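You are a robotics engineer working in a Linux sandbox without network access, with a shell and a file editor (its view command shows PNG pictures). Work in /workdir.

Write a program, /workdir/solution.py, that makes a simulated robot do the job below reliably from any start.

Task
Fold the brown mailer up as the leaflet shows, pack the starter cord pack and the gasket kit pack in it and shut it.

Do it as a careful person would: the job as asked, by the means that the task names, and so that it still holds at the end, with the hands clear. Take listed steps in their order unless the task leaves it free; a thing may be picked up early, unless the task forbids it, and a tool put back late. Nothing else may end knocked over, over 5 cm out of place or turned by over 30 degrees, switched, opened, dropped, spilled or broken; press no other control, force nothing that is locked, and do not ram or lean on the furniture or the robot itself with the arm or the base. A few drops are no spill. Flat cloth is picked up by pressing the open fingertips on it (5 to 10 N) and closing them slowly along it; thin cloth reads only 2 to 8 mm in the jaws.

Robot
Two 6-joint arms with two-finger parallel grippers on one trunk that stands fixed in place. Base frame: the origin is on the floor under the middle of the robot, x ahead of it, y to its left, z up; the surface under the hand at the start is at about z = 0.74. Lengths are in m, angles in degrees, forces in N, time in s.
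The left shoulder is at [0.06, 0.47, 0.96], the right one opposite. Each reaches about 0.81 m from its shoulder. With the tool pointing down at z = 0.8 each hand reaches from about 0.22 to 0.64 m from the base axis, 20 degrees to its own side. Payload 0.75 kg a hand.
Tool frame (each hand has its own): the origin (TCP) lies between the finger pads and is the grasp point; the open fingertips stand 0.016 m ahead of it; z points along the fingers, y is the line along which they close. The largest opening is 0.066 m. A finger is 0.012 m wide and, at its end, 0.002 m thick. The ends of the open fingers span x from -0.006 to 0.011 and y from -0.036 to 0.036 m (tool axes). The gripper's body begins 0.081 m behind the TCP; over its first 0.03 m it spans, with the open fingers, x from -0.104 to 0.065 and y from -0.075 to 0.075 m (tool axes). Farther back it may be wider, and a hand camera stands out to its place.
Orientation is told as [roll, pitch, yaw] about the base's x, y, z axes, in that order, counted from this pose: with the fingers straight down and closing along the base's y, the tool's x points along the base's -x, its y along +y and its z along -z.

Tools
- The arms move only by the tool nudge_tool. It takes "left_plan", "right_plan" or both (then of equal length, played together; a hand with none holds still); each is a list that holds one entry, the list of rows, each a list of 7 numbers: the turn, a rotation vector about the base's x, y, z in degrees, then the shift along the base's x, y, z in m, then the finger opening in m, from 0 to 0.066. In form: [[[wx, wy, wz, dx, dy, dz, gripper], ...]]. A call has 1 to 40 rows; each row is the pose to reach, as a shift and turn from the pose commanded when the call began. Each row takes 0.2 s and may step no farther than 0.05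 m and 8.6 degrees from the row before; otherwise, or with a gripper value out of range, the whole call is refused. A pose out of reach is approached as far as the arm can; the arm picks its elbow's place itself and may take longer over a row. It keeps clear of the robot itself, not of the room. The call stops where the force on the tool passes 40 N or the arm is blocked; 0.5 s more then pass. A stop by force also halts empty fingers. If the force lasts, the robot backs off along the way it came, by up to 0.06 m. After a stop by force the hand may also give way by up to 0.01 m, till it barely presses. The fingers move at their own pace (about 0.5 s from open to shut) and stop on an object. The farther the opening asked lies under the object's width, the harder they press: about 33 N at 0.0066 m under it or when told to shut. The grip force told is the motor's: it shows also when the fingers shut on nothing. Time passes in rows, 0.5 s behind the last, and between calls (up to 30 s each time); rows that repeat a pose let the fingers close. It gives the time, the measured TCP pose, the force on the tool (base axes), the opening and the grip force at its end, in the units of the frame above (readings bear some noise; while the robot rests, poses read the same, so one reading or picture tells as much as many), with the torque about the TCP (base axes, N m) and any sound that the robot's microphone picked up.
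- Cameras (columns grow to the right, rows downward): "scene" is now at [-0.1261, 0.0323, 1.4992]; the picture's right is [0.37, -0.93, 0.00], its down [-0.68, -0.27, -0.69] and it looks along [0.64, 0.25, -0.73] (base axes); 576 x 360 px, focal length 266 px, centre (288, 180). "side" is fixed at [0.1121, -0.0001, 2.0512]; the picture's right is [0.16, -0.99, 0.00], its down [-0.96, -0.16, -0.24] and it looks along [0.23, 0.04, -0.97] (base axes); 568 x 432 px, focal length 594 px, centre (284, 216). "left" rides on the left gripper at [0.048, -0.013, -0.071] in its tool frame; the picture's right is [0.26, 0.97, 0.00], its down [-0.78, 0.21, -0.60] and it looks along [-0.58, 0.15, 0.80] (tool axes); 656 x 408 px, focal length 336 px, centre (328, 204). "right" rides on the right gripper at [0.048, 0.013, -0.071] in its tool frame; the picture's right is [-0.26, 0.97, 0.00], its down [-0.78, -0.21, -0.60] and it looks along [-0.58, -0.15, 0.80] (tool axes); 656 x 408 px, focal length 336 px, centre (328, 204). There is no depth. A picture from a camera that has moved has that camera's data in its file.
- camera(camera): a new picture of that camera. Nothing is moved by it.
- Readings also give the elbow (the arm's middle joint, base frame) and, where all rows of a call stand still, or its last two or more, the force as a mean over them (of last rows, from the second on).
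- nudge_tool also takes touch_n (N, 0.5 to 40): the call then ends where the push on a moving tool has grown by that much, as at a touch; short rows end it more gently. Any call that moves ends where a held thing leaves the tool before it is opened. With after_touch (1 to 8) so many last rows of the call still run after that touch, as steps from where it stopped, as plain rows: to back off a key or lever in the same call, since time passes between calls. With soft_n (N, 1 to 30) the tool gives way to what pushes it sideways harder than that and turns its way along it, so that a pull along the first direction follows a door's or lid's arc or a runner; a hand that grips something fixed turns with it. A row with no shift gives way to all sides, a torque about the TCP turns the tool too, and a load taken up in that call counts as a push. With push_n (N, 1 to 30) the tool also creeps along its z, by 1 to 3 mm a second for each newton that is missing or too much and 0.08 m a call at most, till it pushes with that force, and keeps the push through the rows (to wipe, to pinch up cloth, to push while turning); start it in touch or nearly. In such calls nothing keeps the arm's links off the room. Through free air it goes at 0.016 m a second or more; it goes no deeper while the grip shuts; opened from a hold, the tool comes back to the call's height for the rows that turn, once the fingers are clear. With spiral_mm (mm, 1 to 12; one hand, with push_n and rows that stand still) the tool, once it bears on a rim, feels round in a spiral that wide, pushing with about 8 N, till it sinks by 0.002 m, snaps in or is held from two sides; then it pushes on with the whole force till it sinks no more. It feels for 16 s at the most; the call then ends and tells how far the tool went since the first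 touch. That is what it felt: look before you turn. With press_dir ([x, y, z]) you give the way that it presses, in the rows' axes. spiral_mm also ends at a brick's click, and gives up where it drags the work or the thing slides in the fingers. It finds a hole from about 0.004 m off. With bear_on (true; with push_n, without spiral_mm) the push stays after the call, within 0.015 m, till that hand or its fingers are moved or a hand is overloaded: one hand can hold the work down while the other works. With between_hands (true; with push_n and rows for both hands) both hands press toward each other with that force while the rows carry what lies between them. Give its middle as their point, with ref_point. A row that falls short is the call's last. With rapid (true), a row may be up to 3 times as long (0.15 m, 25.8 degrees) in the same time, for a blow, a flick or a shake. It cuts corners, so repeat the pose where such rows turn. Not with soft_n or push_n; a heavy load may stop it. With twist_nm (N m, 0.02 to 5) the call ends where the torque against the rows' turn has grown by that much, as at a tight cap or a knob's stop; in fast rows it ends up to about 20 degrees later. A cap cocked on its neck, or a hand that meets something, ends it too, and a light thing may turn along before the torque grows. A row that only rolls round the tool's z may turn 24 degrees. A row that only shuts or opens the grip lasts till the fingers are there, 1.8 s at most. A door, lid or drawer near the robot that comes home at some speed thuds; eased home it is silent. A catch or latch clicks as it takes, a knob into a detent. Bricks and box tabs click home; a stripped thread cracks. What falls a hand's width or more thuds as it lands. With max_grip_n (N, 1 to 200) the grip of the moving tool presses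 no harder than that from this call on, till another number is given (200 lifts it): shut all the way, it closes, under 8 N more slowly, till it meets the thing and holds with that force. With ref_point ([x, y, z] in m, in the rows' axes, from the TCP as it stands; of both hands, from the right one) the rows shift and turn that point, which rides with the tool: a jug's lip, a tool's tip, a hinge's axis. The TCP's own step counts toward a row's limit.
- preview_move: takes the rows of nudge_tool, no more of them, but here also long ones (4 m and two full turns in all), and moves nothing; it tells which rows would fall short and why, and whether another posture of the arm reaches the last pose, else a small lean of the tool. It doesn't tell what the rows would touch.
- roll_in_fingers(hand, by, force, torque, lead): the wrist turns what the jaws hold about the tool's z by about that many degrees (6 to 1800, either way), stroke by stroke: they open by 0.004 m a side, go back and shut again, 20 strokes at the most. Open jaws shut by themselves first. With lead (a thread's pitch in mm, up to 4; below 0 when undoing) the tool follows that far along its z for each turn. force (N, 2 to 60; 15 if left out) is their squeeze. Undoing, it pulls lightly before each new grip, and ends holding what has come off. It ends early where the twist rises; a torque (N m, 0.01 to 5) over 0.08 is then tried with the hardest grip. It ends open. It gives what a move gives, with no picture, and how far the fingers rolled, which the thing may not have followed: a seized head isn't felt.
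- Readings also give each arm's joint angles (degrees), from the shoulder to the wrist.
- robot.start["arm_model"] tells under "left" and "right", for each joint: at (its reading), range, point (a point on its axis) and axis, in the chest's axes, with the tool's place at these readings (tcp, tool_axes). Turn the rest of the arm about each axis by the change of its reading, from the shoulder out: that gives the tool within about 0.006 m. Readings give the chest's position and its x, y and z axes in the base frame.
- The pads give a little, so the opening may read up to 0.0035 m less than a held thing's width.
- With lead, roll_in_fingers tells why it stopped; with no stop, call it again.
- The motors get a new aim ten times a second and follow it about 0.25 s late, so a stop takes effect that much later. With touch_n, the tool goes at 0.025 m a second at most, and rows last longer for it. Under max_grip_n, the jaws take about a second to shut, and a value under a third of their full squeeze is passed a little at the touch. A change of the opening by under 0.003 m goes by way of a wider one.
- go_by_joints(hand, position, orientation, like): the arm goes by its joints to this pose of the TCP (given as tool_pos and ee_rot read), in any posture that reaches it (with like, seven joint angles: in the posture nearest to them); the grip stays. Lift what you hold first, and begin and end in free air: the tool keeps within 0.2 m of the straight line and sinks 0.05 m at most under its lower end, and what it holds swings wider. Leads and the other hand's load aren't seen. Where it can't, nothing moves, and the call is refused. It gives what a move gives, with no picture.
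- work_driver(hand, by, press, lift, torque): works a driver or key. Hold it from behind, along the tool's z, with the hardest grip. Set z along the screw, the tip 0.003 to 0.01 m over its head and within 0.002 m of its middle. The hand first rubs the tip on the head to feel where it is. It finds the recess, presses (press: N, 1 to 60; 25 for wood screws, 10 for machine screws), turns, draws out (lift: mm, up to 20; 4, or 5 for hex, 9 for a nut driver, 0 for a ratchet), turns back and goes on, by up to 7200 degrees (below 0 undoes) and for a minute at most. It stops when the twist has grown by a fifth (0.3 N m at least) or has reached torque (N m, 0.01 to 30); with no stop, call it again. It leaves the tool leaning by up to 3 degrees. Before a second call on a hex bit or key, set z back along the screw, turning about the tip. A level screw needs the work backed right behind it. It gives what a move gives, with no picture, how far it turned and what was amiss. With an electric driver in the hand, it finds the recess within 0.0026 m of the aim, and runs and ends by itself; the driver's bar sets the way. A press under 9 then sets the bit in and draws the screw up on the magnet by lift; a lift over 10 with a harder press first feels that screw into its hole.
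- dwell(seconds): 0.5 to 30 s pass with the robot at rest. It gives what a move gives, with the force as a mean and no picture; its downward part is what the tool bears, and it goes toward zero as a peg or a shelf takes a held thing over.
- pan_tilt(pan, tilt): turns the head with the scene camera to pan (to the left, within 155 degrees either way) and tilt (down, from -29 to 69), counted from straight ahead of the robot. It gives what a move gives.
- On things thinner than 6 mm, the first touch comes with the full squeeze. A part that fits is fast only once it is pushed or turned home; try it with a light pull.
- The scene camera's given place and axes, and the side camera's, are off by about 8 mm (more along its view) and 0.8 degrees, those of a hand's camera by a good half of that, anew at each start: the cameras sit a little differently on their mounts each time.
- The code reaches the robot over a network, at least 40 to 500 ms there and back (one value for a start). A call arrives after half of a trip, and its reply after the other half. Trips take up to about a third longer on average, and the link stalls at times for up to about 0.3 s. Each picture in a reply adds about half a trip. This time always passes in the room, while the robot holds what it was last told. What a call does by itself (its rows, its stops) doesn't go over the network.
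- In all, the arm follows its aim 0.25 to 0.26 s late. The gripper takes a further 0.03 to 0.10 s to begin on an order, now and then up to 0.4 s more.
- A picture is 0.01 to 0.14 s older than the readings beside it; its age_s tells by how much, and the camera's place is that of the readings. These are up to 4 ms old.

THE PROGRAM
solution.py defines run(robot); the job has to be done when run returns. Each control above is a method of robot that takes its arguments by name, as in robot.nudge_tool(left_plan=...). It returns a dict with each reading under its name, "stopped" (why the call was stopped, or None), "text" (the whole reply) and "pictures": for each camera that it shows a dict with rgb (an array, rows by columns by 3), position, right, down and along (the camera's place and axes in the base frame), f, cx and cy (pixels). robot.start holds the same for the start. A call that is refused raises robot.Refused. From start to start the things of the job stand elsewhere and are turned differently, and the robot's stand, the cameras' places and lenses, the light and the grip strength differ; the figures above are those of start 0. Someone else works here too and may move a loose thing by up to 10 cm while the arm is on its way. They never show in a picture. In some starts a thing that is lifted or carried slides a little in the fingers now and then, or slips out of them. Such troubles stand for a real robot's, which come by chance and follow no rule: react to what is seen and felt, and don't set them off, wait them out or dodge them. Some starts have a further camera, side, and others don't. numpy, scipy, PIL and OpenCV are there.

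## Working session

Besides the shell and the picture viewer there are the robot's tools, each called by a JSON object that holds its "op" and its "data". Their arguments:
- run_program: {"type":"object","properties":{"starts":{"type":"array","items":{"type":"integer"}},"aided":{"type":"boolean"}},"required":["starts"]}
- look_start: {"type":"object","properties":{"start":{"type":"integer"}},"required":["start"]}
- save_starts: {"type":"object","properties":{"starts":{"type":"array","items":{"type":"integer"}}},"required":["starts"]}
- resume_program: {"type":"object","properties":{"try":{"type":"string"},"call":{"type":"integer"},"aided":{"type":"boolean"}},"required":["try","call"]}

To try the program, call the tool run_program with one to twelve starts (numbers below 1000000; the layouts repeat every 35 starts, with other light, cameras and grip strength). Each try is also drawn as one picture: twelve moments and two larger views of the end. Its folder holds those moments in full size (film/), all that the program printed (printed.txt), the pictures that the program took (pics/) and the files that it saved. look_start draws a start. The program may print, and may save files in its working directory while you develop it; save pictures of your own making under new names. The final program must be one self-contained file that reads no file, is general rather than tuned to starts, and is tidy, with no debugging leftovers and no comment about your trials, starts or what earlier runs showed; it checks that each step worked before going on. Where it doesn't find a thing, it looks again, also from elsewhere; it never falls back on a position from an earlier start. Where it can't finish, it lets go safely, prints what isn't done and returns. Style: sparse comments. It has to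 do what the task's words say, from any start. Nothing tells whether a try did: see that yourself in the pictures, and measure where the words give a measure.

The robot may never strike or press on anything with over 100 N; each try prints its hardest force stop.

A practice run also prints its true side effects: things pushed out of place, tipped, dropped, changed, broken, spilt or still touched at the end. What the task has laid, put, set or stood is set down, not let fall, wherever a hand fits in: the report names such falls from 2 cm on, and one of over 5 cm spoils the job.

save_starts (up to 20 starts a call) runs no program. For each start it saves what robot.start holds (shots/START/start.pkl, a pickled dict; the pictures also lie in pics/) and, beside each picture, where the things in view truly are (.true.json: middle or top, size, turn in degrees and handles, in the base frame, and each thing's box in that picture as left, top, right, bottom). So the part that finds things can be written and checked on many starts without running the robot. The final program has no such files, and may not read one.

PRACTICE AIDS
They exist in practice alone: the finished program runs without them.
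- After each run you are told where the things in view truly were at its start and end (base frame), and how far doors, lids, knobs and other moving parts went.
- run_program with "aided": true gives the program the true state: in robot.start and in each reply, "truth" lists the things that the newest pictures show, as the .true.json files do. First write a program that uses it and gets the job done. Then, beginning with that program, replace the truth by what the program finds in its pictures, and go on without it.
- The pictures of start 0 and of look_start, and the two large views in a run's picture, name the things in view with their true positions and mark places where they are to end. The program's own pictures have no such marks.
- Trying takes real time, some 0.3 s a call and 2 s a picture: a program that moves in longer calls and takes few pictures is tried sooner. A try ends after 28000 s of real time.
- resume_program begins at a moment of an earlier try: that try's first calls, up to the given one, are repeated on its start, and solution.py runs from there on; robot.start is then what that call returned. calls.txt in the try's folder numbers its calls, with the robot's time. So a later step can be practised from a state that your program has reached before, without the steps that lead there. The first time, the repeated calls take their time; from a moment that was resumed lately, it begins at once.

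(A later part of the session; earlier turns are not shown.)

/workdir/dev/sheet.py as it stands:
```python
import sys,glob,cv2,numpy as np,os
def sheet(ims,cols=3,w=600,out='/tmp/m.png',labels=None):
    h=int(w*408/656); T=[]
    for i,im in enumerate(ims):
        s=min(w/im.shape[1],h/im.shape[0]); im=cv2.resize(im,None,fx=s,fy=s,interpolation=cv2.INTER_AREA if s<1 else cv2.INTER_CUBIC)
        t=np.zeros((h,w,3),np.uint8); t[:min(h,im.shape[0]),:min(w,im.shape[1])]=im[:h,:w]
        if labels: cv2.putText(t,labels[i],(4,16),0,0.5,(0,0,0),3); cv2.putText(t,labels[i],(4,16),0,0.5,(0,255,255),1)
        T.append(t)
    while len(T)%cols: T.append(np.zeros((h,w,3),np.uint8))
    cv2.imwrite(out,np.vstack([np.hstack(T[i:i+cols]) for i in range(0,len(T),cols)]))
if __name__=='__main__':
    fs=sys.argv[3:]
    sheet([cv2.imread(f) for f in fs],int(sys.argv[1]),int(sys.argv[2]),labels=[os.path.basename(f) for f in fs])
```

```bash
cd /workdir/dev; cat job.py; cat e25.py; cat e14.py
```

```text
UP = np.array([0, 0, 1.0])
NAME = {1: "left", -1: "right"}
SIDE = {1: "L", -1: "R"}
REST = np.array([38, 0, 108, 0, 62])


def cos(a):
    return np.cos(np.radians(a))


def sin(a):
    return np.sin(np.radians(a))


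def leaning(way, tilt, camera):
    """Fingers tilted along this way and closing in that plane, with the hand's camera to the given side."""
    d = unit([way[0], way[1], 0])
    R = tool(d * sin(tilt) - UP * cos(tilt), -d * cos(tilt) - UP * sin(tilt))
    return R if R[:, 0] @ camera > 0 else R @ rot("z", 180)


def tip_at(p, R, gap=0.0, finger=0):
    return pose(np.asarray(p) - R @ [0.0033, finger * (gap / 2 + 0.001), 0.0156], R)


def back_off(T, d):
    return shift(T, -d * T[:3, 2])


class Job:
    def __init__(self, rig):
        self.rig, self.arms = rig, rig.arms
        self.B, self.angles, self.holding, self.ceiling = None, {}, {}, 0.06

    def point(self, x, y, z):
        return apply(self.B, np.array([x, y, z - 1.5]) / 1000)

    def way(self, x, y):
        return self.B[:3, :3] @ unit([x, y, 0])

    def on(self, panel, x, y, z=0, B=None, **angles):
        return apply((self.B if B is None else B) @ fold({**self.angles, **angles})[panel], np.array([x, y, z]) / 1000)

    def go(self, s, poses, grip=None, **options):
        h = NAME[s]
        if self.rig.move(**{h: poses}, grip=None if grip is None else {h: grip}, **options):
            raise Failed(f"the {h} hand was stopped")

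    def fly(self, s, T, grip=None, over=None):
        """Goes to T by way of a height at which the fingers clear the mailer."""
        over = TABLE + (self.ceiling if over is None else over)
        above = lambda T: shift(T, max(0, over - T[2, 3]) * UP)
        arm = self.arms[NAME[s]]
        way = [above(arm.aim)] * int(arm.aim[2, 3] < over - 0.005)
        rolls = arm.q[5], arm.joints_for(T)[5]
        if over > TABLE + 0.1 and abs(rolls[0] - rolls[1]) > 100:
            way += [arm.true(np.r_[REST, roll]) for roll in rolls]
        self.go(s, way + [above(T)] + [T] * int(T[2, 3] < over), grip, by_joints=True, step=0.045, turn=8)

    def tip(self, s, finger=0):
        return apply(self.arms[NAME[s]].at, [0.0033, finger * (self.rig.gap(NAME[s]) / 2 + 0.001), 0.0156])

    def rest(self, s):
        self.fly(s, self.arms[NAME[s]].true(np.r_[REST, self.arms[NAME[s]].q[5]]))

    def hold(self, s, p, R, against=(0, 0, 0), force=14):
        T = tip_at(p, R)
        self.fly(s, shift(T, 0.04 * UP), 0)
        self.go(s, shift(T, 0.01 * UP), step=0.015)
        self.go(s, [T] + [self.arms[NAME[s]].pressing(T, k * np.asarray(against) - force * UP) for k in (0, 1)], step=0.005)
        self.holding[s] = T

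    def let_go(self, s):
        T = self.holding.pop(s)
        self.go(s, [shift(T, 0.006 * UP), back_off(T, 0.09)], step=0.02)

    def lift(self, s, edge, d, length, camera, to=55, push=5, carry=0.5, tilt=8):
        """Raises a flat flap: a fingertip pushes on its edge and carries it up by friction."""
        arm, R = self.arms[NAME[s]], leaning(d, tilt, camera)
        f = -np.sign(R[:, 1] @ d)
        T = lambda p, push=0, down=0: arm.pressing(tip_at(p, R, OPEN, f), push * d - down * UP)
        edge = np.r_[edge[:2], TABLE + 0.0003]
        out = edge - 0.008 * d
        if apart(arm.aim, T(out))[0] > 0.04:
            self.fly(s, T(out + 0.05 * UP), OPEN)
        self.go(s, T(out + 0.008 * UP), step=0.015)
        self.go(s, [T(out), T(out, 0, 3), T(edge, 3, 3.5), T(edge, 6, 4)], step=0.004)
        self.st(s, "pushed", f)
        p = self.tip(s, f)
        arc = lambda t: T(p + length * ((1 - cos(t)) * d + sin(t) * UP), push * cos(t) + carry * sin(t), push * sin(t) - carry * cos(t))
        self.go(s, [T(p, push, 1)] + [arc(t) for t in np.arange(0, to + 1, 4)], step=0.004)
        self.st(s, "lifted", f)
        return R, f

    def leave(self, s, d):
        T = self.arms[NAME[s]].at
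        self.go(s, [shift(T, 0.02 * UP - 0.015 * d), shift(T, 0.03 * UP - 0.04 * d)], step=0.015)

    def drag(self, goal):
        start = place(self.B)

        def T(s, f, z, force=0):
            R = rot("z", f[2] - (start[2] + goal[2]) / 2) @ leaning([0.5, -s], 18, [-1, 0, 0])
            return self.arms[NAME[s]].pressing(tip_at(apply(flat(*f), np.array([10, 85 * s, z - 1.5]) / 1000), R), -force * UP)

        both = lambda steps: {NAME[s]: [T(s, *x) for x in steps] for s in NAME}
        self.rig.move(**both([(start, 60)]), by_joints=True, step=0.045, grip={h: 0 for h in HANDS})
        self.rig.move(**both([(start, 15)]))
        self.rig.move(**both([(start, 3), (start, 3, 5)]), step=0.005)
        end = goal + [0, 0, 5 * np.sign(goal[2] - start[2])]
        self.rig.move(**both([(start + (end - start) * t, 3, 5) for t in np.linspace(0, 1, 7)[1:]]), step=0.01, turn=5)
        self.rig.move(**both([(end, 3), (end, 60)]))

    def wall(self, e, s, goal):
        """Raises the back (e = 1) or front wall by the ear on side s, and brings the mailer to the goal on the way."""
        wall = "back" if e > 0 else "front"
        ear = wall[0] + "ear" + SIDE[s]

        def handle(B, t):
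            R = tool([-e * sin(38), -s * cos(38), 0], [0, 0, e * s])
            bend = np.interp(t, [0, 30, 60, 90, 120, 150], [50, 38, 22, 0, -18, -27])
            return B @ fold({wall: t, ear: bend})[ear] @ pose(np.array([96 * e, 129 * s, 0]) / 1000, R)

        self.hold(-s, self.point(35 * e, -35 * s, 3), leaning(self.way(0.3, s), 25, self.way(-1, 0)))
        self.observe()
        self.lift(s, self.point(82 * e, 141.5 * s, 0), self.way(0, -s), 0.0515, self.way(-1, 0))
        self.leave(s, self.way(0, -s))
        self.observe()
        H = handle(self.B, 0)
        under = lambda y, z: tip_at(self.point(88 * e, y * s, z), H[:3, :3], OPEN, -e * s)
        self.fly(s, under(170, 50))
        self.go(s, [under(155, 7), under(132, 6), shift(H, e * s * H[:3, 1] * 0.031)], step=0.01)
        self.go(s, [H], [0], step=0.006, hold=3)
        self.st(s, "gripped")
        if self.rig.gap(NAME[s]) < 0.001:
            raise Failed("no ear")
        self.let_go(-s)
        self.rest(-s)
        start = place(self.B)
        at = lambda t: flat(*(start + (goal - start) * np.clip((t - 20) / 120, 0, 1)))
        for a, b in ((0, 90), (90, 135), (135, 152)):
            self.go(s, [handle(at(t), t) for t in np.linspace(a, b, 10)[1:]], step=0.01, turn=6)
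            self.st(s, f"{wall}{b}")
        self.rig.wait(10)
        self.st(s, "dwelt")
        self.go(s, [handle(at(180), t) for t in np.linspace(152, 108, 6)[1:]], step=0.01, turn=6)
        self.st(s, "return")
        H = handle(at(180), 108)
        self.go(s, H, 0.04, hold=2)
        self.go(s, back_off(H, 0.06))
        self.st(s, "off")
        self.B, self.angles[wall], self.ceiling = at(180), 88, 0.11
        self.rest(s)

    def slide(self, s, goal):
        """Slides the mailer to the goal by its front wall."""
        grip = fold(self.angles)["front"] @ pose(np.array([-108, 35 * s, 0]) / 1000, tool([1, 0, 0], [0, 0, s]))
        self.fly(s, back_off(self.B @ grip, 0.05), 0.04)
        self.go(s, self.B @ grip, step=0.015)
        self.go(s, self.B @ grip, 0, hold=3)
        self.st(s, "gripped")
        self.go(s, flat(*goal) @ grip, step=0.012, turn=5)
        self.go(s, flat(*goal) @ grip, 0.03, hold=2)
        self.go(s, back_off(flat(*goal) @ grip, 0.05))
        self.st(s, "slid")
        self.B = flat(*goal)

    def hold_inside(self, s):
        self.hold(s, self.point(-15, 25 * s, 3), leaning(self.way(0, -s), 24, self.way(1, 0)))

    def ear(self, s, e, to=155, wait=6):
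        name = ("bear" if e > 0 else "fear") + SIDE[s]
        headings, tilts = ([22, 20, 18, 20, 24], [45, 47, 50, 50, 49]) if e > 0 else ([-3, 0, -3, -14, -24], [45, 47, 50, 50, 49])

        def T(t):
            a, tilt = (np.interp(t, [-20, 45, 100, 140, 172], v) for v in (headings, tilts))
            return tip_at(self.on(name, 70 * e, 134 * s, -5, **{name: t}), leaning(self.way(sin(a), -s * cos(a)), tilt, self.way(1, 0)))

        t0 = self.angles[name] - 22
        self.fly(s, shift(T(t0), 0.06 * self.way(0, s) + 0.05 * UP), 0)
        self.st(s, "near")
        self.go(s, [shift(T(t0), 0.025 * self.way(0, s)), T(t0)], step=0.015)
        for a, b in ((t0, 90), (90, to)):
            self.go(s, [T(t) for t in np.linspace(a, b, 10)[1:]], step=0.008)
            self.st(s, f"{name}{b}")
        self.rig.wait(wait)
        self.st(s, "dwelt")
        self.go(s, [T(t) for t in np.linspace(to, 65, 8)[1:]], step=0.012)
        self.go(s, shift(T(65), 0.05 * self.way(0, s) + 0.04 * UP))
        self.st(s, "off")

    def side(self, s):
        S, d, camera = SIDE[s], self.way(0, -s), self.way(1, 0)
        self.lift(s, self.point(0, 223.4 * s, 0), d, 0.064, camera)
        self.leave(s, d)
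        self.observe()
        self.roll(s)

    def eased(self, s, p, R):
        """R, rolled as far as the wrist needs with the hand's camera toward the lid."""
        roll = (self.arms[NAME[s]].joints_for(tip_at(p, R))[5] - 90) % 360 - 270
        return R @ rot("z", -s * max(0, -163 - roll))

    def roll(self, s):
        S, d, camera = SIDE[s], self.way(0, -s), self.way(1, 0)

        def T(outer, roll, tilt, gap=None):
            edge = self.on("inner" + S, -12, 223.4 * s, -3.5, **{"outer" + S: outer, "top" + S: roll / 2, "inner" + S: roll / 2})
            lean = max(outer + roll, 89)
            p = edge + 0.012 * (cos(lean) * d - sin(lean) * UP)
            R = self.eased(s, p, rot(self.way(0, -1), np.interp(outer + roll, [150, 220], [0, 16])) @ leaning(d, tilt, camera))
            if gap is None:
                gap = min(OPEN, ((p - self.point(0, 94.7 * s, 0)) @ d - 0.001) / cos(tilt))
            return tip_at(p, R, gap, np.sign(R[:, 1] @ d)), gap

        r0 = self.angles["top" + S] + self.angles["inner" + S] + self.angles["outer" + S]
        def through(*steps, hold=0):
            poses, gaps = zip(*[T(*x) for x in steps])
            self.go(s, poses, gaps, step=0.007, hold=hold)
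            self.st(s, f"side{steps[-1][:2]}", -s)
            return poses[-1]

        p = apply(T(0, r0, 24, 0)[0], [0.0033, 0, 0.0156]) - 0.02 * d
        self.go(s, [tip_at(p + z * UP, self.eased(s, p, leaning(d, 24, camera))) for z in (0.03, 0)], 0, step=0.015)
        through((0, r0, 24, 0), (5, 27, 24, 0), (16, 29, 24, 0), (30, 32, 24, 0), (45, 35, 24, 0.03), (60, 38, 24, OPEN), (75, 40, 24, OPEN), (90, 45, 24, OPEN))
        through((90, 62, 24, OPEN), (90, 80, 24), (90, 100, 22))
        through((90, 115, 17), (90, 130, 12), (90, 143, 8))
        self.pinch(s)
        self.let_go(-s)

    def pinch(self, s):
        """Squeezes the double wall, rocking it so that the tabs ride over the base, and pushes them into their slots."""
        h, d = NAME[s], self.way(0, -s)

        def T(tilt, z, gap):
            p = self.point(-10, 94.5 * s, z)
            R = self.eased(s, p, rot(self.way(0, -1), 16) @ leaning(d, tilt, self.way(1, 0)))
            return tip_at(p, R, gap, -np.sign(R[:, 1] @ d))

        self.rig.clicks = 0
        self.rig.move(**{h: [T(3, 18, 0.032), T(-3, 9, 0.026)]}, grip={h: [0.032, 0.026]}, step=0.005, hold=2)
        self.st(s, "down", -s)
        for _ in range(3):
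            z = (self.tip(s, -s)[2] - TABLE) * 1000
            self.rig.move(**{h: [T(-3, z, 0.022), T(0, z, 0.016), T(4, z, 0.01), T(0, z, 0.01)]}, grip={h: 0}, step=0.003, turn=1.5, hold=1)
            self.st(s, "squeezed", -s)
            self.rig.move(**{h: T(0, z - 13, 0.01)}, step=0.004, hold=5)
            self.st(s, "pushed", -s)
            if self.rig.clicks >= 2:
                break
        self.go(s, T(0, z, 0.01), 0.035, hold=3)
        self.go(s, back_off(T(0, z, 0.01), 0.08))
        self.st(s, "off", -s)

    def straighten(self, s, e):
        """Pulls a wall upright by its ear."""
        wall = "back" if e > 0 else "front"
        ear = wall[0] + "ear" + SIDE[s]
        R = rot(self.way(0, -1), 20 + 8 * e) @ leaning(self.way(0, -s), 10, self.way(1, 0))
        t0 = self.angles[wall]

        def T(t):
            p = self.on(ear, 98 * e, 120 * s, **{wall: t, ear: 90})
            return tip_at(p, self.eased(s, p, rot(self.way(0, -e), t - 85) @ R))

        self.fly(s, back_off(T(t0), 0.05), 0.03)
        self.go(s, T(t0), step=0.015)
        self.go(s, T(t0), 0, hold=3)
        self.st(s, "gripped")
        self.go(s, [T(t) for t in np.linspace(t0, 96, 6)[1:]], hold=2)
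        self.st(s, "pulled")
        self.go(s, T(96), 0.03, hold=2)
        self.go(s, back_off(T(96), 0.05))
        self.st(s, "off")


def place(B):
    return np.r_[B[:2, 3], np.degrees(np.arctan2(B[1, 0], B[0, 0]))]
def go(b,robot):
    j=mk(b); j.observe(); s=-1; h=NAME[s]; arm=j.arms[h]; d=j.way(0,-s)
    def T(tilt, z, gap):
        p = j.point(-10, 94.5 * s, z)
        R = j.eased(s, p, rot(j.way(0, -1), 16) @ leaning(d, tilt, j.way(1, 0)))
        return tip_at(p, R, gap, -np.sign(R[:, 1] @ d))
    z=(j.tip(s,-s)[2]-TABLE)*1000; print(b.r[h+'_grasp_force'])
    b.move(right=T(0,z,.01),grip={h:0},hold=5,max_grip_n=8); j.st(s,'light',-s); print(b.r[h+'_grasp_force'])
    for k in range(3):
        b.move(right=T(0,z-12,.01),step=.004,hold=5); j.st(s,'push',-s); print(b.r[h+'_grasp_force'])
        if b.clicks: break
        b.move(right=[T(-3,z,.01),T(3,z,.01),T(0,z,.01)],step=.004,turn=1.5,hold=1); j.st(s,'rock',-s)
    j.go(s,T(0,z,.01),.035,hold=3,max_grip_n=200); j.go(s,back_off(T(0,z,.01),.08)); j.let_go(1); j.rest(1); j.rest(-1); b.look('side'); j.observe(); j.st(1,'end')
def go(b,robot):
    loadcal(b,4); j=mk(b)
    b.head(0,55); b.look('side'); j.observe()
    for s in NAME: b.jump(NAME[s],park(NAME[s]))
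    j.drag(np.array([0.33,0.02,35])); j.observe(); j.st(1,'dragged')
    j.front_wall(1); j.observe()
    j.back_wall(1,np.array([0.38,0,0.])); b.look('side'); j.observe()
    j.hold_flap(-1); j.observe()
    j.ear(1,1); j.observe(); j.ear(1,-1); j.observe()
    j.side(1)
```

```bash
cd /workdir/dev; cat geo.py fake.py lib.py srch.py t36.py; cat build.sh; cat e20.py e21.py e24.py e26.py
```

```text
# dev only: clearance of gripper against the box
from scipy.spatial import ConvexHull
def surf(V,d=0.003):
    V=np.array(V,float); out=[]
    for t in ConvexHull(V).simplices:
        a,b,c=V[t]; n=int(max(np.linalg.norm(b-a),np.linalg.norm(c-a),np.linalg.norm(c-b))/d)+1
        i,j=np.meshgrid(np.arange(n+1),np.arange(n+1)); k=i+j<=n
        out.append(a+np.outer(i[k]/n,b-a)+np.outer(j[k]/n,c-a))
    P=np.vstack(out); _,u=np.unique(np.round(P/d*1.2),axis=0,return_index=True)
    return np.vstack([P[u],V])
def cub(x,y,z): return [(a/1000,b/1000,c/1000) for a in x for b in y for c in z]
_F=np.array([(8.2,0,15.6),(8.2,2.4,15.6),(-1.5,0,15.6),(-1.5,2.4,15.6),(26,4,-40),(16.5,19.6,-25),(22,24,-40),(-21.5,4,-40),(-12,19.6,-25),(-16,24,-40),(31,6,-62),(31,25,-62),(-26,6,-62),(-26,25,-62)])/1000
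FPTS=surf(_F,0.002)
PARTS={'body':surf(cub((-28,28),(-78,78),(-109,-71)),.005),'d405':surf(cub((-106,-56),(-22,22),(-128,-82))+cub((-30,-25),(-22,22),(-135,-105)),.005),
       'cam':surf(cub((28,65),(-25,25),(-100,-65)),.005),'wrist':surf([(0.034*np.cos(a),0.034*np.sin(a),z) for a in np.arange(8)*np.pi/4 for z in (-.109,-.23)],.008)}
def gripper(gap):
    return dict(PARTS,**{'f+':FPTS+[0,gap/2,0],'f-':(FPTS+[0,gap/2,0])*[1,-1,1]})
_H={k:ConvexHull(p[3][:,:2]).equations for k,p in PANELS.items()}
def panel_dist(k,Y):
    s=(Y[:,:2]@_H[k][:,:2].T+_H[k][:,2]).max(1); z=np.abs(Y[:,2])-0.0015
    return np.where((s<0)&(z<0),np.maximum(s,z),np.hypot(np.maximum(s,0),np.maximum(z,0)))
def clear(T,gap,B=None,ang=None,other=None,skip=()):
    out={}; G={k:apply(T,v) for k,v in gripper(gap).items()}
    for g,X in G.items():
        out[g,'table']=X[:,2].min()-TABLE
        out[g,'plate']=np.hypot(np.maximum(X[:,0]-0.17,0),np.maximum(abs(X[:,2]-0.823)-0.012,0)).min()
        if B is not None:
            for k,F in fold(ang).items():
                if k not in skip: out[g,k]=panel_dist(k,apply(inv(B@F),X)).min()
    if other is not None:
        from scipy.spatial import cKDTree
        O=cKDTree(apply(other[0],np.vstack(list(gripper(other[1]).values()))))
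        for g,X in G.items(): out[g,'other']=O.query(X[::3])[0].min()
    return out
def worst(c,lim=0.008,n=6):
    return ' '.join(f'{g}/{k}:{v*1000:.0f}' for (g,k),v in sorted(c.items(),key=lambda e:e[1])[:n] if v<lim)
def qs(h,T):
    q=ik(h,T); return 'UNREACH' if q is None else str(q.round(0).astype(int).tolist())
from lib import *
exec(open('job.py').read())
from scipy.spatial import cKDTree
class Fake:
    def __init__(s):
        s.arms={h:Arm(h) for h in HANDS}; s.mem={}; s.clicks=2; s.r={}; s.job=None; s.box=False; s.skip=()
        for h in HANDS: s.jump(h,park(h))
        s.reset()
    def reset(s): s.w={}; s.lo={}; s.hi={}; s.bad=0
    def jump(s,h,T): a=s.arms[h]; a.aim=a.cmd=T; a.q=a.joints_for(T)
    def gap(s,h): return max(s.arms[h].grip,0.002)
    def look(s,*a): pass
    def wait(s,*a): pass
    def move(s,step=0.03,turn=7,hold=0,grip=None,by_joints=False,**o):
        ways={h:o[h] for h in HANDS if h in o}; ways={h:[w] if isinstance(w,np.ndarray) else list(w) for h,w in ways.items()}
        for k in range(len(next(iter(ways.values())))):
            A={h:s.arms[h].aim for h in ways}
            n=max(1,int(max(max(apart(A[h],w[k])[0]/0.03,apart(A[h],w[k])[1]/20) for h,w in ways.items())))
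            if by_joints: n=max(n,*(int(np.abs(s.arms[h].joints_for(A[h])-s.arms[h].joints_for(w[k])).max()/20) for h,w in ways.items()))
            for t in (np.arange(n)+1)/n:
                for h,w in ways.items():
                    a=s.arms[h]; qa,qb=a.joints_for(A[h]),a.joints_for(w[k])
                    T=a.true(qa+(qb-qa)*t) if by_joints and qa is not None and qb is not None else between(A[h],w[k],t)
                    g=(grip or {}).get(h,a.grip); a.grip=g if np.isscalar(g) else g[k]
                    a.aim=T; q=a.joints_for(T)
                    if q is None: s.bad+=1; continue
                    a.q=q; s.lo[h]=np.minimum(s.lo.get(h,q),q); s.hi[h]=np.maximum(s.hi.get(h,q),q)
                for h in ways:
                    a=s.arms[h]; o2=s.arms['left' if h=='right' else 'right']
                    c=clear(a.aim,a.grip,s.job.B if s.box else None,s.job.angles,other=(o2.aim,o2.grip),skip=s.skip)
                    for (g,kk),v in c.items():
                        if kk!='table' or g[0]!='f': s.w[h[0]+':'+g,kk]=min(v,s.w.get((h[0]+':'+g,kk),1))
    def report(s,tag):
        print(tag,'UNREACH'*bool(s.bad),' '.join(f"{h[0]}:q3>{s.lo[h][2]:.0f} q4 {s.lo[h][3]:.0f}..{s.hi[h][3]:.0f} q5 {s.lo[h][4]:.0f}..{s.hi[h][4]:.0f} q6 {s.lo[h][5]:.0f}..{s.hi[h][5]:.0f}" for h in s.lo),'|',worst(s.w,0.025,5)); s.reset()
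Job.observe=lambda j:None
Job.st=lambda j,s,tag='',f=0:j.rig.report(tag)
def fk_job(x,y,yaw,**A):
    b=Fake(); j=Job(b); b.job=j; j.B=flat(x,y,yaw); j.angles={k:0. for k in PANELS if k!='base'}; j.angles.update(A); return j
import sys,os
os.chdir('/workdir/dev')
for _f in ('kin.py','model.py','see.py','arm.py','geo.py'): exec(open(_f).read())
exec(open('ex.py').read().replace("open('out.txt', 'w')","sys.stdout"))
from fake import *
import itertools
_G=gripper(0); _FP=FPTS[::2]; _BODY=np.vstack([v[::2] for k,v in PARTS.items()])
SHUT=dict(front=87,back=86,fearL=90,fearR=90,bearL=90,bearR=90,outerL=90,outerR=90,topL=80,topR=80,innerL=99,innerR=99)
def margin(h,T,gap,B,A,touch=(),panels=None,fin=0.008):
    q=ik(h,T)
    if q is None: return -1,'unreach',None
    sc={'q5':0.015+0.001*(q[4]-22),'q5+':0.015+0.001*(112-q[4]),'q4':0.015+0.0005*(160-abs(q[3])),'q6':0.015+0.0005*(160-abs(q[5])),'q3':0.015+0.0005*(q[2]-45),'q2':0.015+0.001*(62-q[1])}
    X=apply(T,_BODY); F=apply(T,np.vstack([_FP+[0,gap/2,0],(_FP+[0,gap/2,0])*[1,-1,1]]))
    _,e,w=fk(h,q); arm=e+np.linspace(0,1,12)[:,None]*(w-e)
    sc['table']=min(X[:,2].min()-TABLE,arm[:,2].min()-0.035-TABLE)
    pl=lambda X:np.hypot(np.maximum(X[:,0]-0.17,0),np.maximum(abs(X[:,2]-0.823)-0.012,0)).min()
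    sc['plate']=min(pl(X),pl(arm)-0.035)
    for k,P in fold(A).items():
        if (panels and k not in panels) or 'ear' in k and A.get('outer'+k[-1],0)>80: continue
        M=inv(B@P); sc[k]=panel_dist(k,apply(M,X)).min()
        if k not in touch: sc['f/'+k]=panel_dist(k,apply(M,F)).min()+fin
    k=min(sc,key=sc.get); return sc[k],k,q
def best(cands,f,n=10):
    res=[]
    for c in cands:
        w=(1,'',None); qs=[]
        for m in f(*c):
            qs.append(m[2])
            if m[0]<w[0]: w=m
            if w[0]<-0.02: break
        if w[0]>=-0.02 and np.abs(np.diff(qs,axis=0)).max()<150: res.append((w[0],c,w[1],qs[0].round(),qs[-1].round()))
    for r in sorted(res,key=lambda r:-r[0])[:n]: print(round(r[0]*1000),*r[1:])
from srch import *
for bx in (.38,.34):
    print(bx); B=flat(bx,0,0)
    def f(gam,flip,l0,l1,top):
        for t in np.linspace(0,1,5):
            A=dict(SHUT,lid=l0+(l1-l0)*t,tuck=top*t)
            R=tool([-cos(gam),-sin(gam),0],[0,0,flip])
            T=B@fold(A)['tuck']@pose(np.array([266,52,0])/1000,R)
            yield margin('left',T,.003,B,A,('tuck',))
    best(itertools.product((15,30,45,60,75),(1,-1),(0,),(-15,0),(115,130)),f,12)
#!/bin/bash
cd /workdir/dev; cat "$@" > ../solution.py; python3 -m py_compile ../solution.py
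def go(b,robot):
    j=mk(b); j.observe()
    j.wall(-1,-1,np.array([.33,.02,35])); j.observe()
    j.wall(1,1,np.array([.40,-.01,9])); b.look('side'); j.observe(); j.st(1,'both')
def go(b,robot):
    j=mk(b); j.observe(); j.ceiling=.11; j.angles.update(front=86,back=85)
    j.slide(-1,[.39,0,0]); j.rest(-1); j.observe()
    j.hold_inside(1); j.observe()
    j.ear(-1,1,155,5); j.observe(); j.ear(-1,-1,155,10); j.observe(); j.let_go(1); j.rest(1)
    j.hold_inside(-1); j.observe()
    j.ear(1,1,155,20); j.observe(); j.ear(1,-1,155,30); b.look('side'); j.observe(); j.st(1,'ears')
def go(b,robot):
    j=mk(b); j.observe(); j.ceiling=.11
    for e in (-1,1): j.straighten(1,e); j.observe()
    j.side(1,True); b.look('side'); b.look('scene'); j.st(1,'end')
def go(b,robot):
    j=mk(b); j.observe(); j.ceiling=.11
    j.rest(-1); j.hold_inside(1); j.observe()
    j.side(-1); j.rest(1); j.rest(-1); b.look('side'); b.look('scene'); j.observe(); j.st(1,'end')
```

```bash
cd /workdir/runs; ls 057_start4 057_start4/pics 057_start4/film | head -60; ls /workdir/start0 /workdir/start0/pics; cat /workdir/shots/4/pics/000_scene.true.json | head -c 3000
```

```text
057_start4:
calls.txt
film
film.png
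lite.pkl
log.pkl
out.txt
pics
printed.txt
solution.py

057_start4/film:
00_550s.png
01_550s.png
02_550s.png
03_550s.png
04_550s.png
05_550s.png
06_569s.png
07_569s.png
08_569s.png
09_569s.png
10_569s.png
11_569s.png

057_start4/pics:
200_side.json
200_side.png
/workdir/start0:
pics

/workdir/start0/pics:
000_left.json
000_left.png
000_right.json
000_right.png
000_scene.json
000_scene.png
000_side.json
000_side.png
{"time_s": 0.0, "things": [{"name": "brown mailer", "centre": [0.304, -0.021, 0.741], "size": [0.186, 0.113, 0.003], "yaw": -88.0, "tilt": 0, "foot_top_z": [0.74, 0.743], "box": [274, 191, 328, 220]}, {"name": "starter cord pack", "centre": [0.364, 0.355, 0.749], "size": [0.09, 0.052, 0.019], "yaw": -8.0, "tilt": 0, "foot_top_z": [0.74, 0.759], "box": [186, 177, 210, 201]}, {"name": "brown mailer inside", "top": [0.308, -0.021, 0.743], "size": [0.142, 0.086], "yaw": -88.0}, {"name": "gasket kit pack", "centre": [0.498, -0.245, 0.749], "size": [0.076, 0.05, 0.018], "yaw": 27.0, "tilt": 0, "foot_top_z": [0.74, 0.758], "box": [345, 154, 368, 174]}, {"name": "brown mailer left back ear", "centre": [0.386, 0.097, 0.741], "handles": [[0.381, 0.117, 0.741]], "moves": "turns", "axis": [1.0, 0.04, 0.0], "pivot": [0.389, 0.073, 0.741], "now": 0.0, "shut_open": [90.0, 0.0], "box": [261, 179, 275, 192]}, {"name": "brown mailer left inner wall", "centre": [0.296, 0.173, 0.741], "handles": [[0.295, 0.196, 0.741]], "moves": "turns", "axis": [1.0, 0.04, 0.0], "pivot": [0.297, 0.142, 0.741], "now": 0.0, "shut_open": [90.0, 0.0], "box": [235, 193, 255, 220]}, {"name": "brown mailer left wall top", "centre": [0.297, 0.139, 0.741], "moves": "turns", "axis": [1.0, 0.04, 0.0], "pivot": [0.298, 0.135, 0.741], "now": 0.0, "shut_open": [90.0, 0.0], "box": [253, 193, 257, 220]}, {"name":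 "brown mailer left outer wall", "centre": [0.299, 0.104, 0.741], "moves": "turns", "axis": [1.0, 0.04, 0.0], "pivot": [0.3, 0.072, 0.741], "now": -0.0, "shut_open": [90.0, 0.0], "box": [255, 192, 274, 221]}, {"name": "brown mailer left lid wing", "centre": [0.474, 0.091, 0.741], "handles": [[0.485, 0.115, 0.741]], "moves": "turns", "axis": [1.0, 0.04, 0.0], "pivot": [0.473, 0.068, 0.741], "now": 0.0, "shut_open": [90.0, 0.0], "box": [264, 158, 278, 178]}, {"name": "brown mailer right outer wall", "centre": [0.309, -0.146, 0.741], "moves": "turns", "axis": [-1.0, -0.04, 0.0], "pivot": [0.308, -0.114, 0.741], "now": -0.0, "shut_open": [90.0, 0.0], "box": [325, 191, 347, 220]}, {"name": "brown mailer right front ear", "centre": [0.222, -0.14, 0.741], "handles": [[0.227, -0.159, 0.741]], "moves": "turns", "axis": [-1.0, -0.04, 0.0], "pivot": [0.219, -0.115, 0.741], "now": -0.0, "shut_open": [90.0, 0.0], "box": [328, 220, 344, 228]}, {"name": "brown mailer left front ear", "centre": [0.213, 0.09, 0.741], "handles": [[0.216, 0.11, 0.741]], "moves": "turns", "axis": [1.0, 0.04, 0.0], "pivot": [0.212, 0.065, 0.741], "now": -0.0, "shut_open": [90.0, 0.0], "box": [259, 221, 275, 227]}, {"name": "brown mailer front wall", "centre": [0.217, -0.025, 0.741], "moves": "turns", "axis": [-0.04, 1.0, 0.0], "pivot": [0.248, -0.023, 0.741], "now": 0.0, "shut_open": [90.0, 0.0], "box": [274, 219, 328, 228]}, {"name": "brown mailer back wall", "centre": [0.392, -0.017, 0.741], "moves": "turns", "axis": [0.04, -1.0, 0.0], "pivot": [0.361, -0.019, 0.741], "now": -0.0, "shut_open": [90.0, 0.0], "box": [275, 178, 
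```

```bash
cd /workdir/dev; ls /workdir/runs/055_start4/pics; python3 sheet.py 2 700 /workdir/runs/057_start4/pics/200_side.png /workdir/runs/055_start4/pics/*scene.png /workdir/runs/057_start4/film/11_569s.png /workdir/start0/pics/000_scene.png
```

```text
200_side.json
200_side.png
201_scene.json
201_scene.png
```

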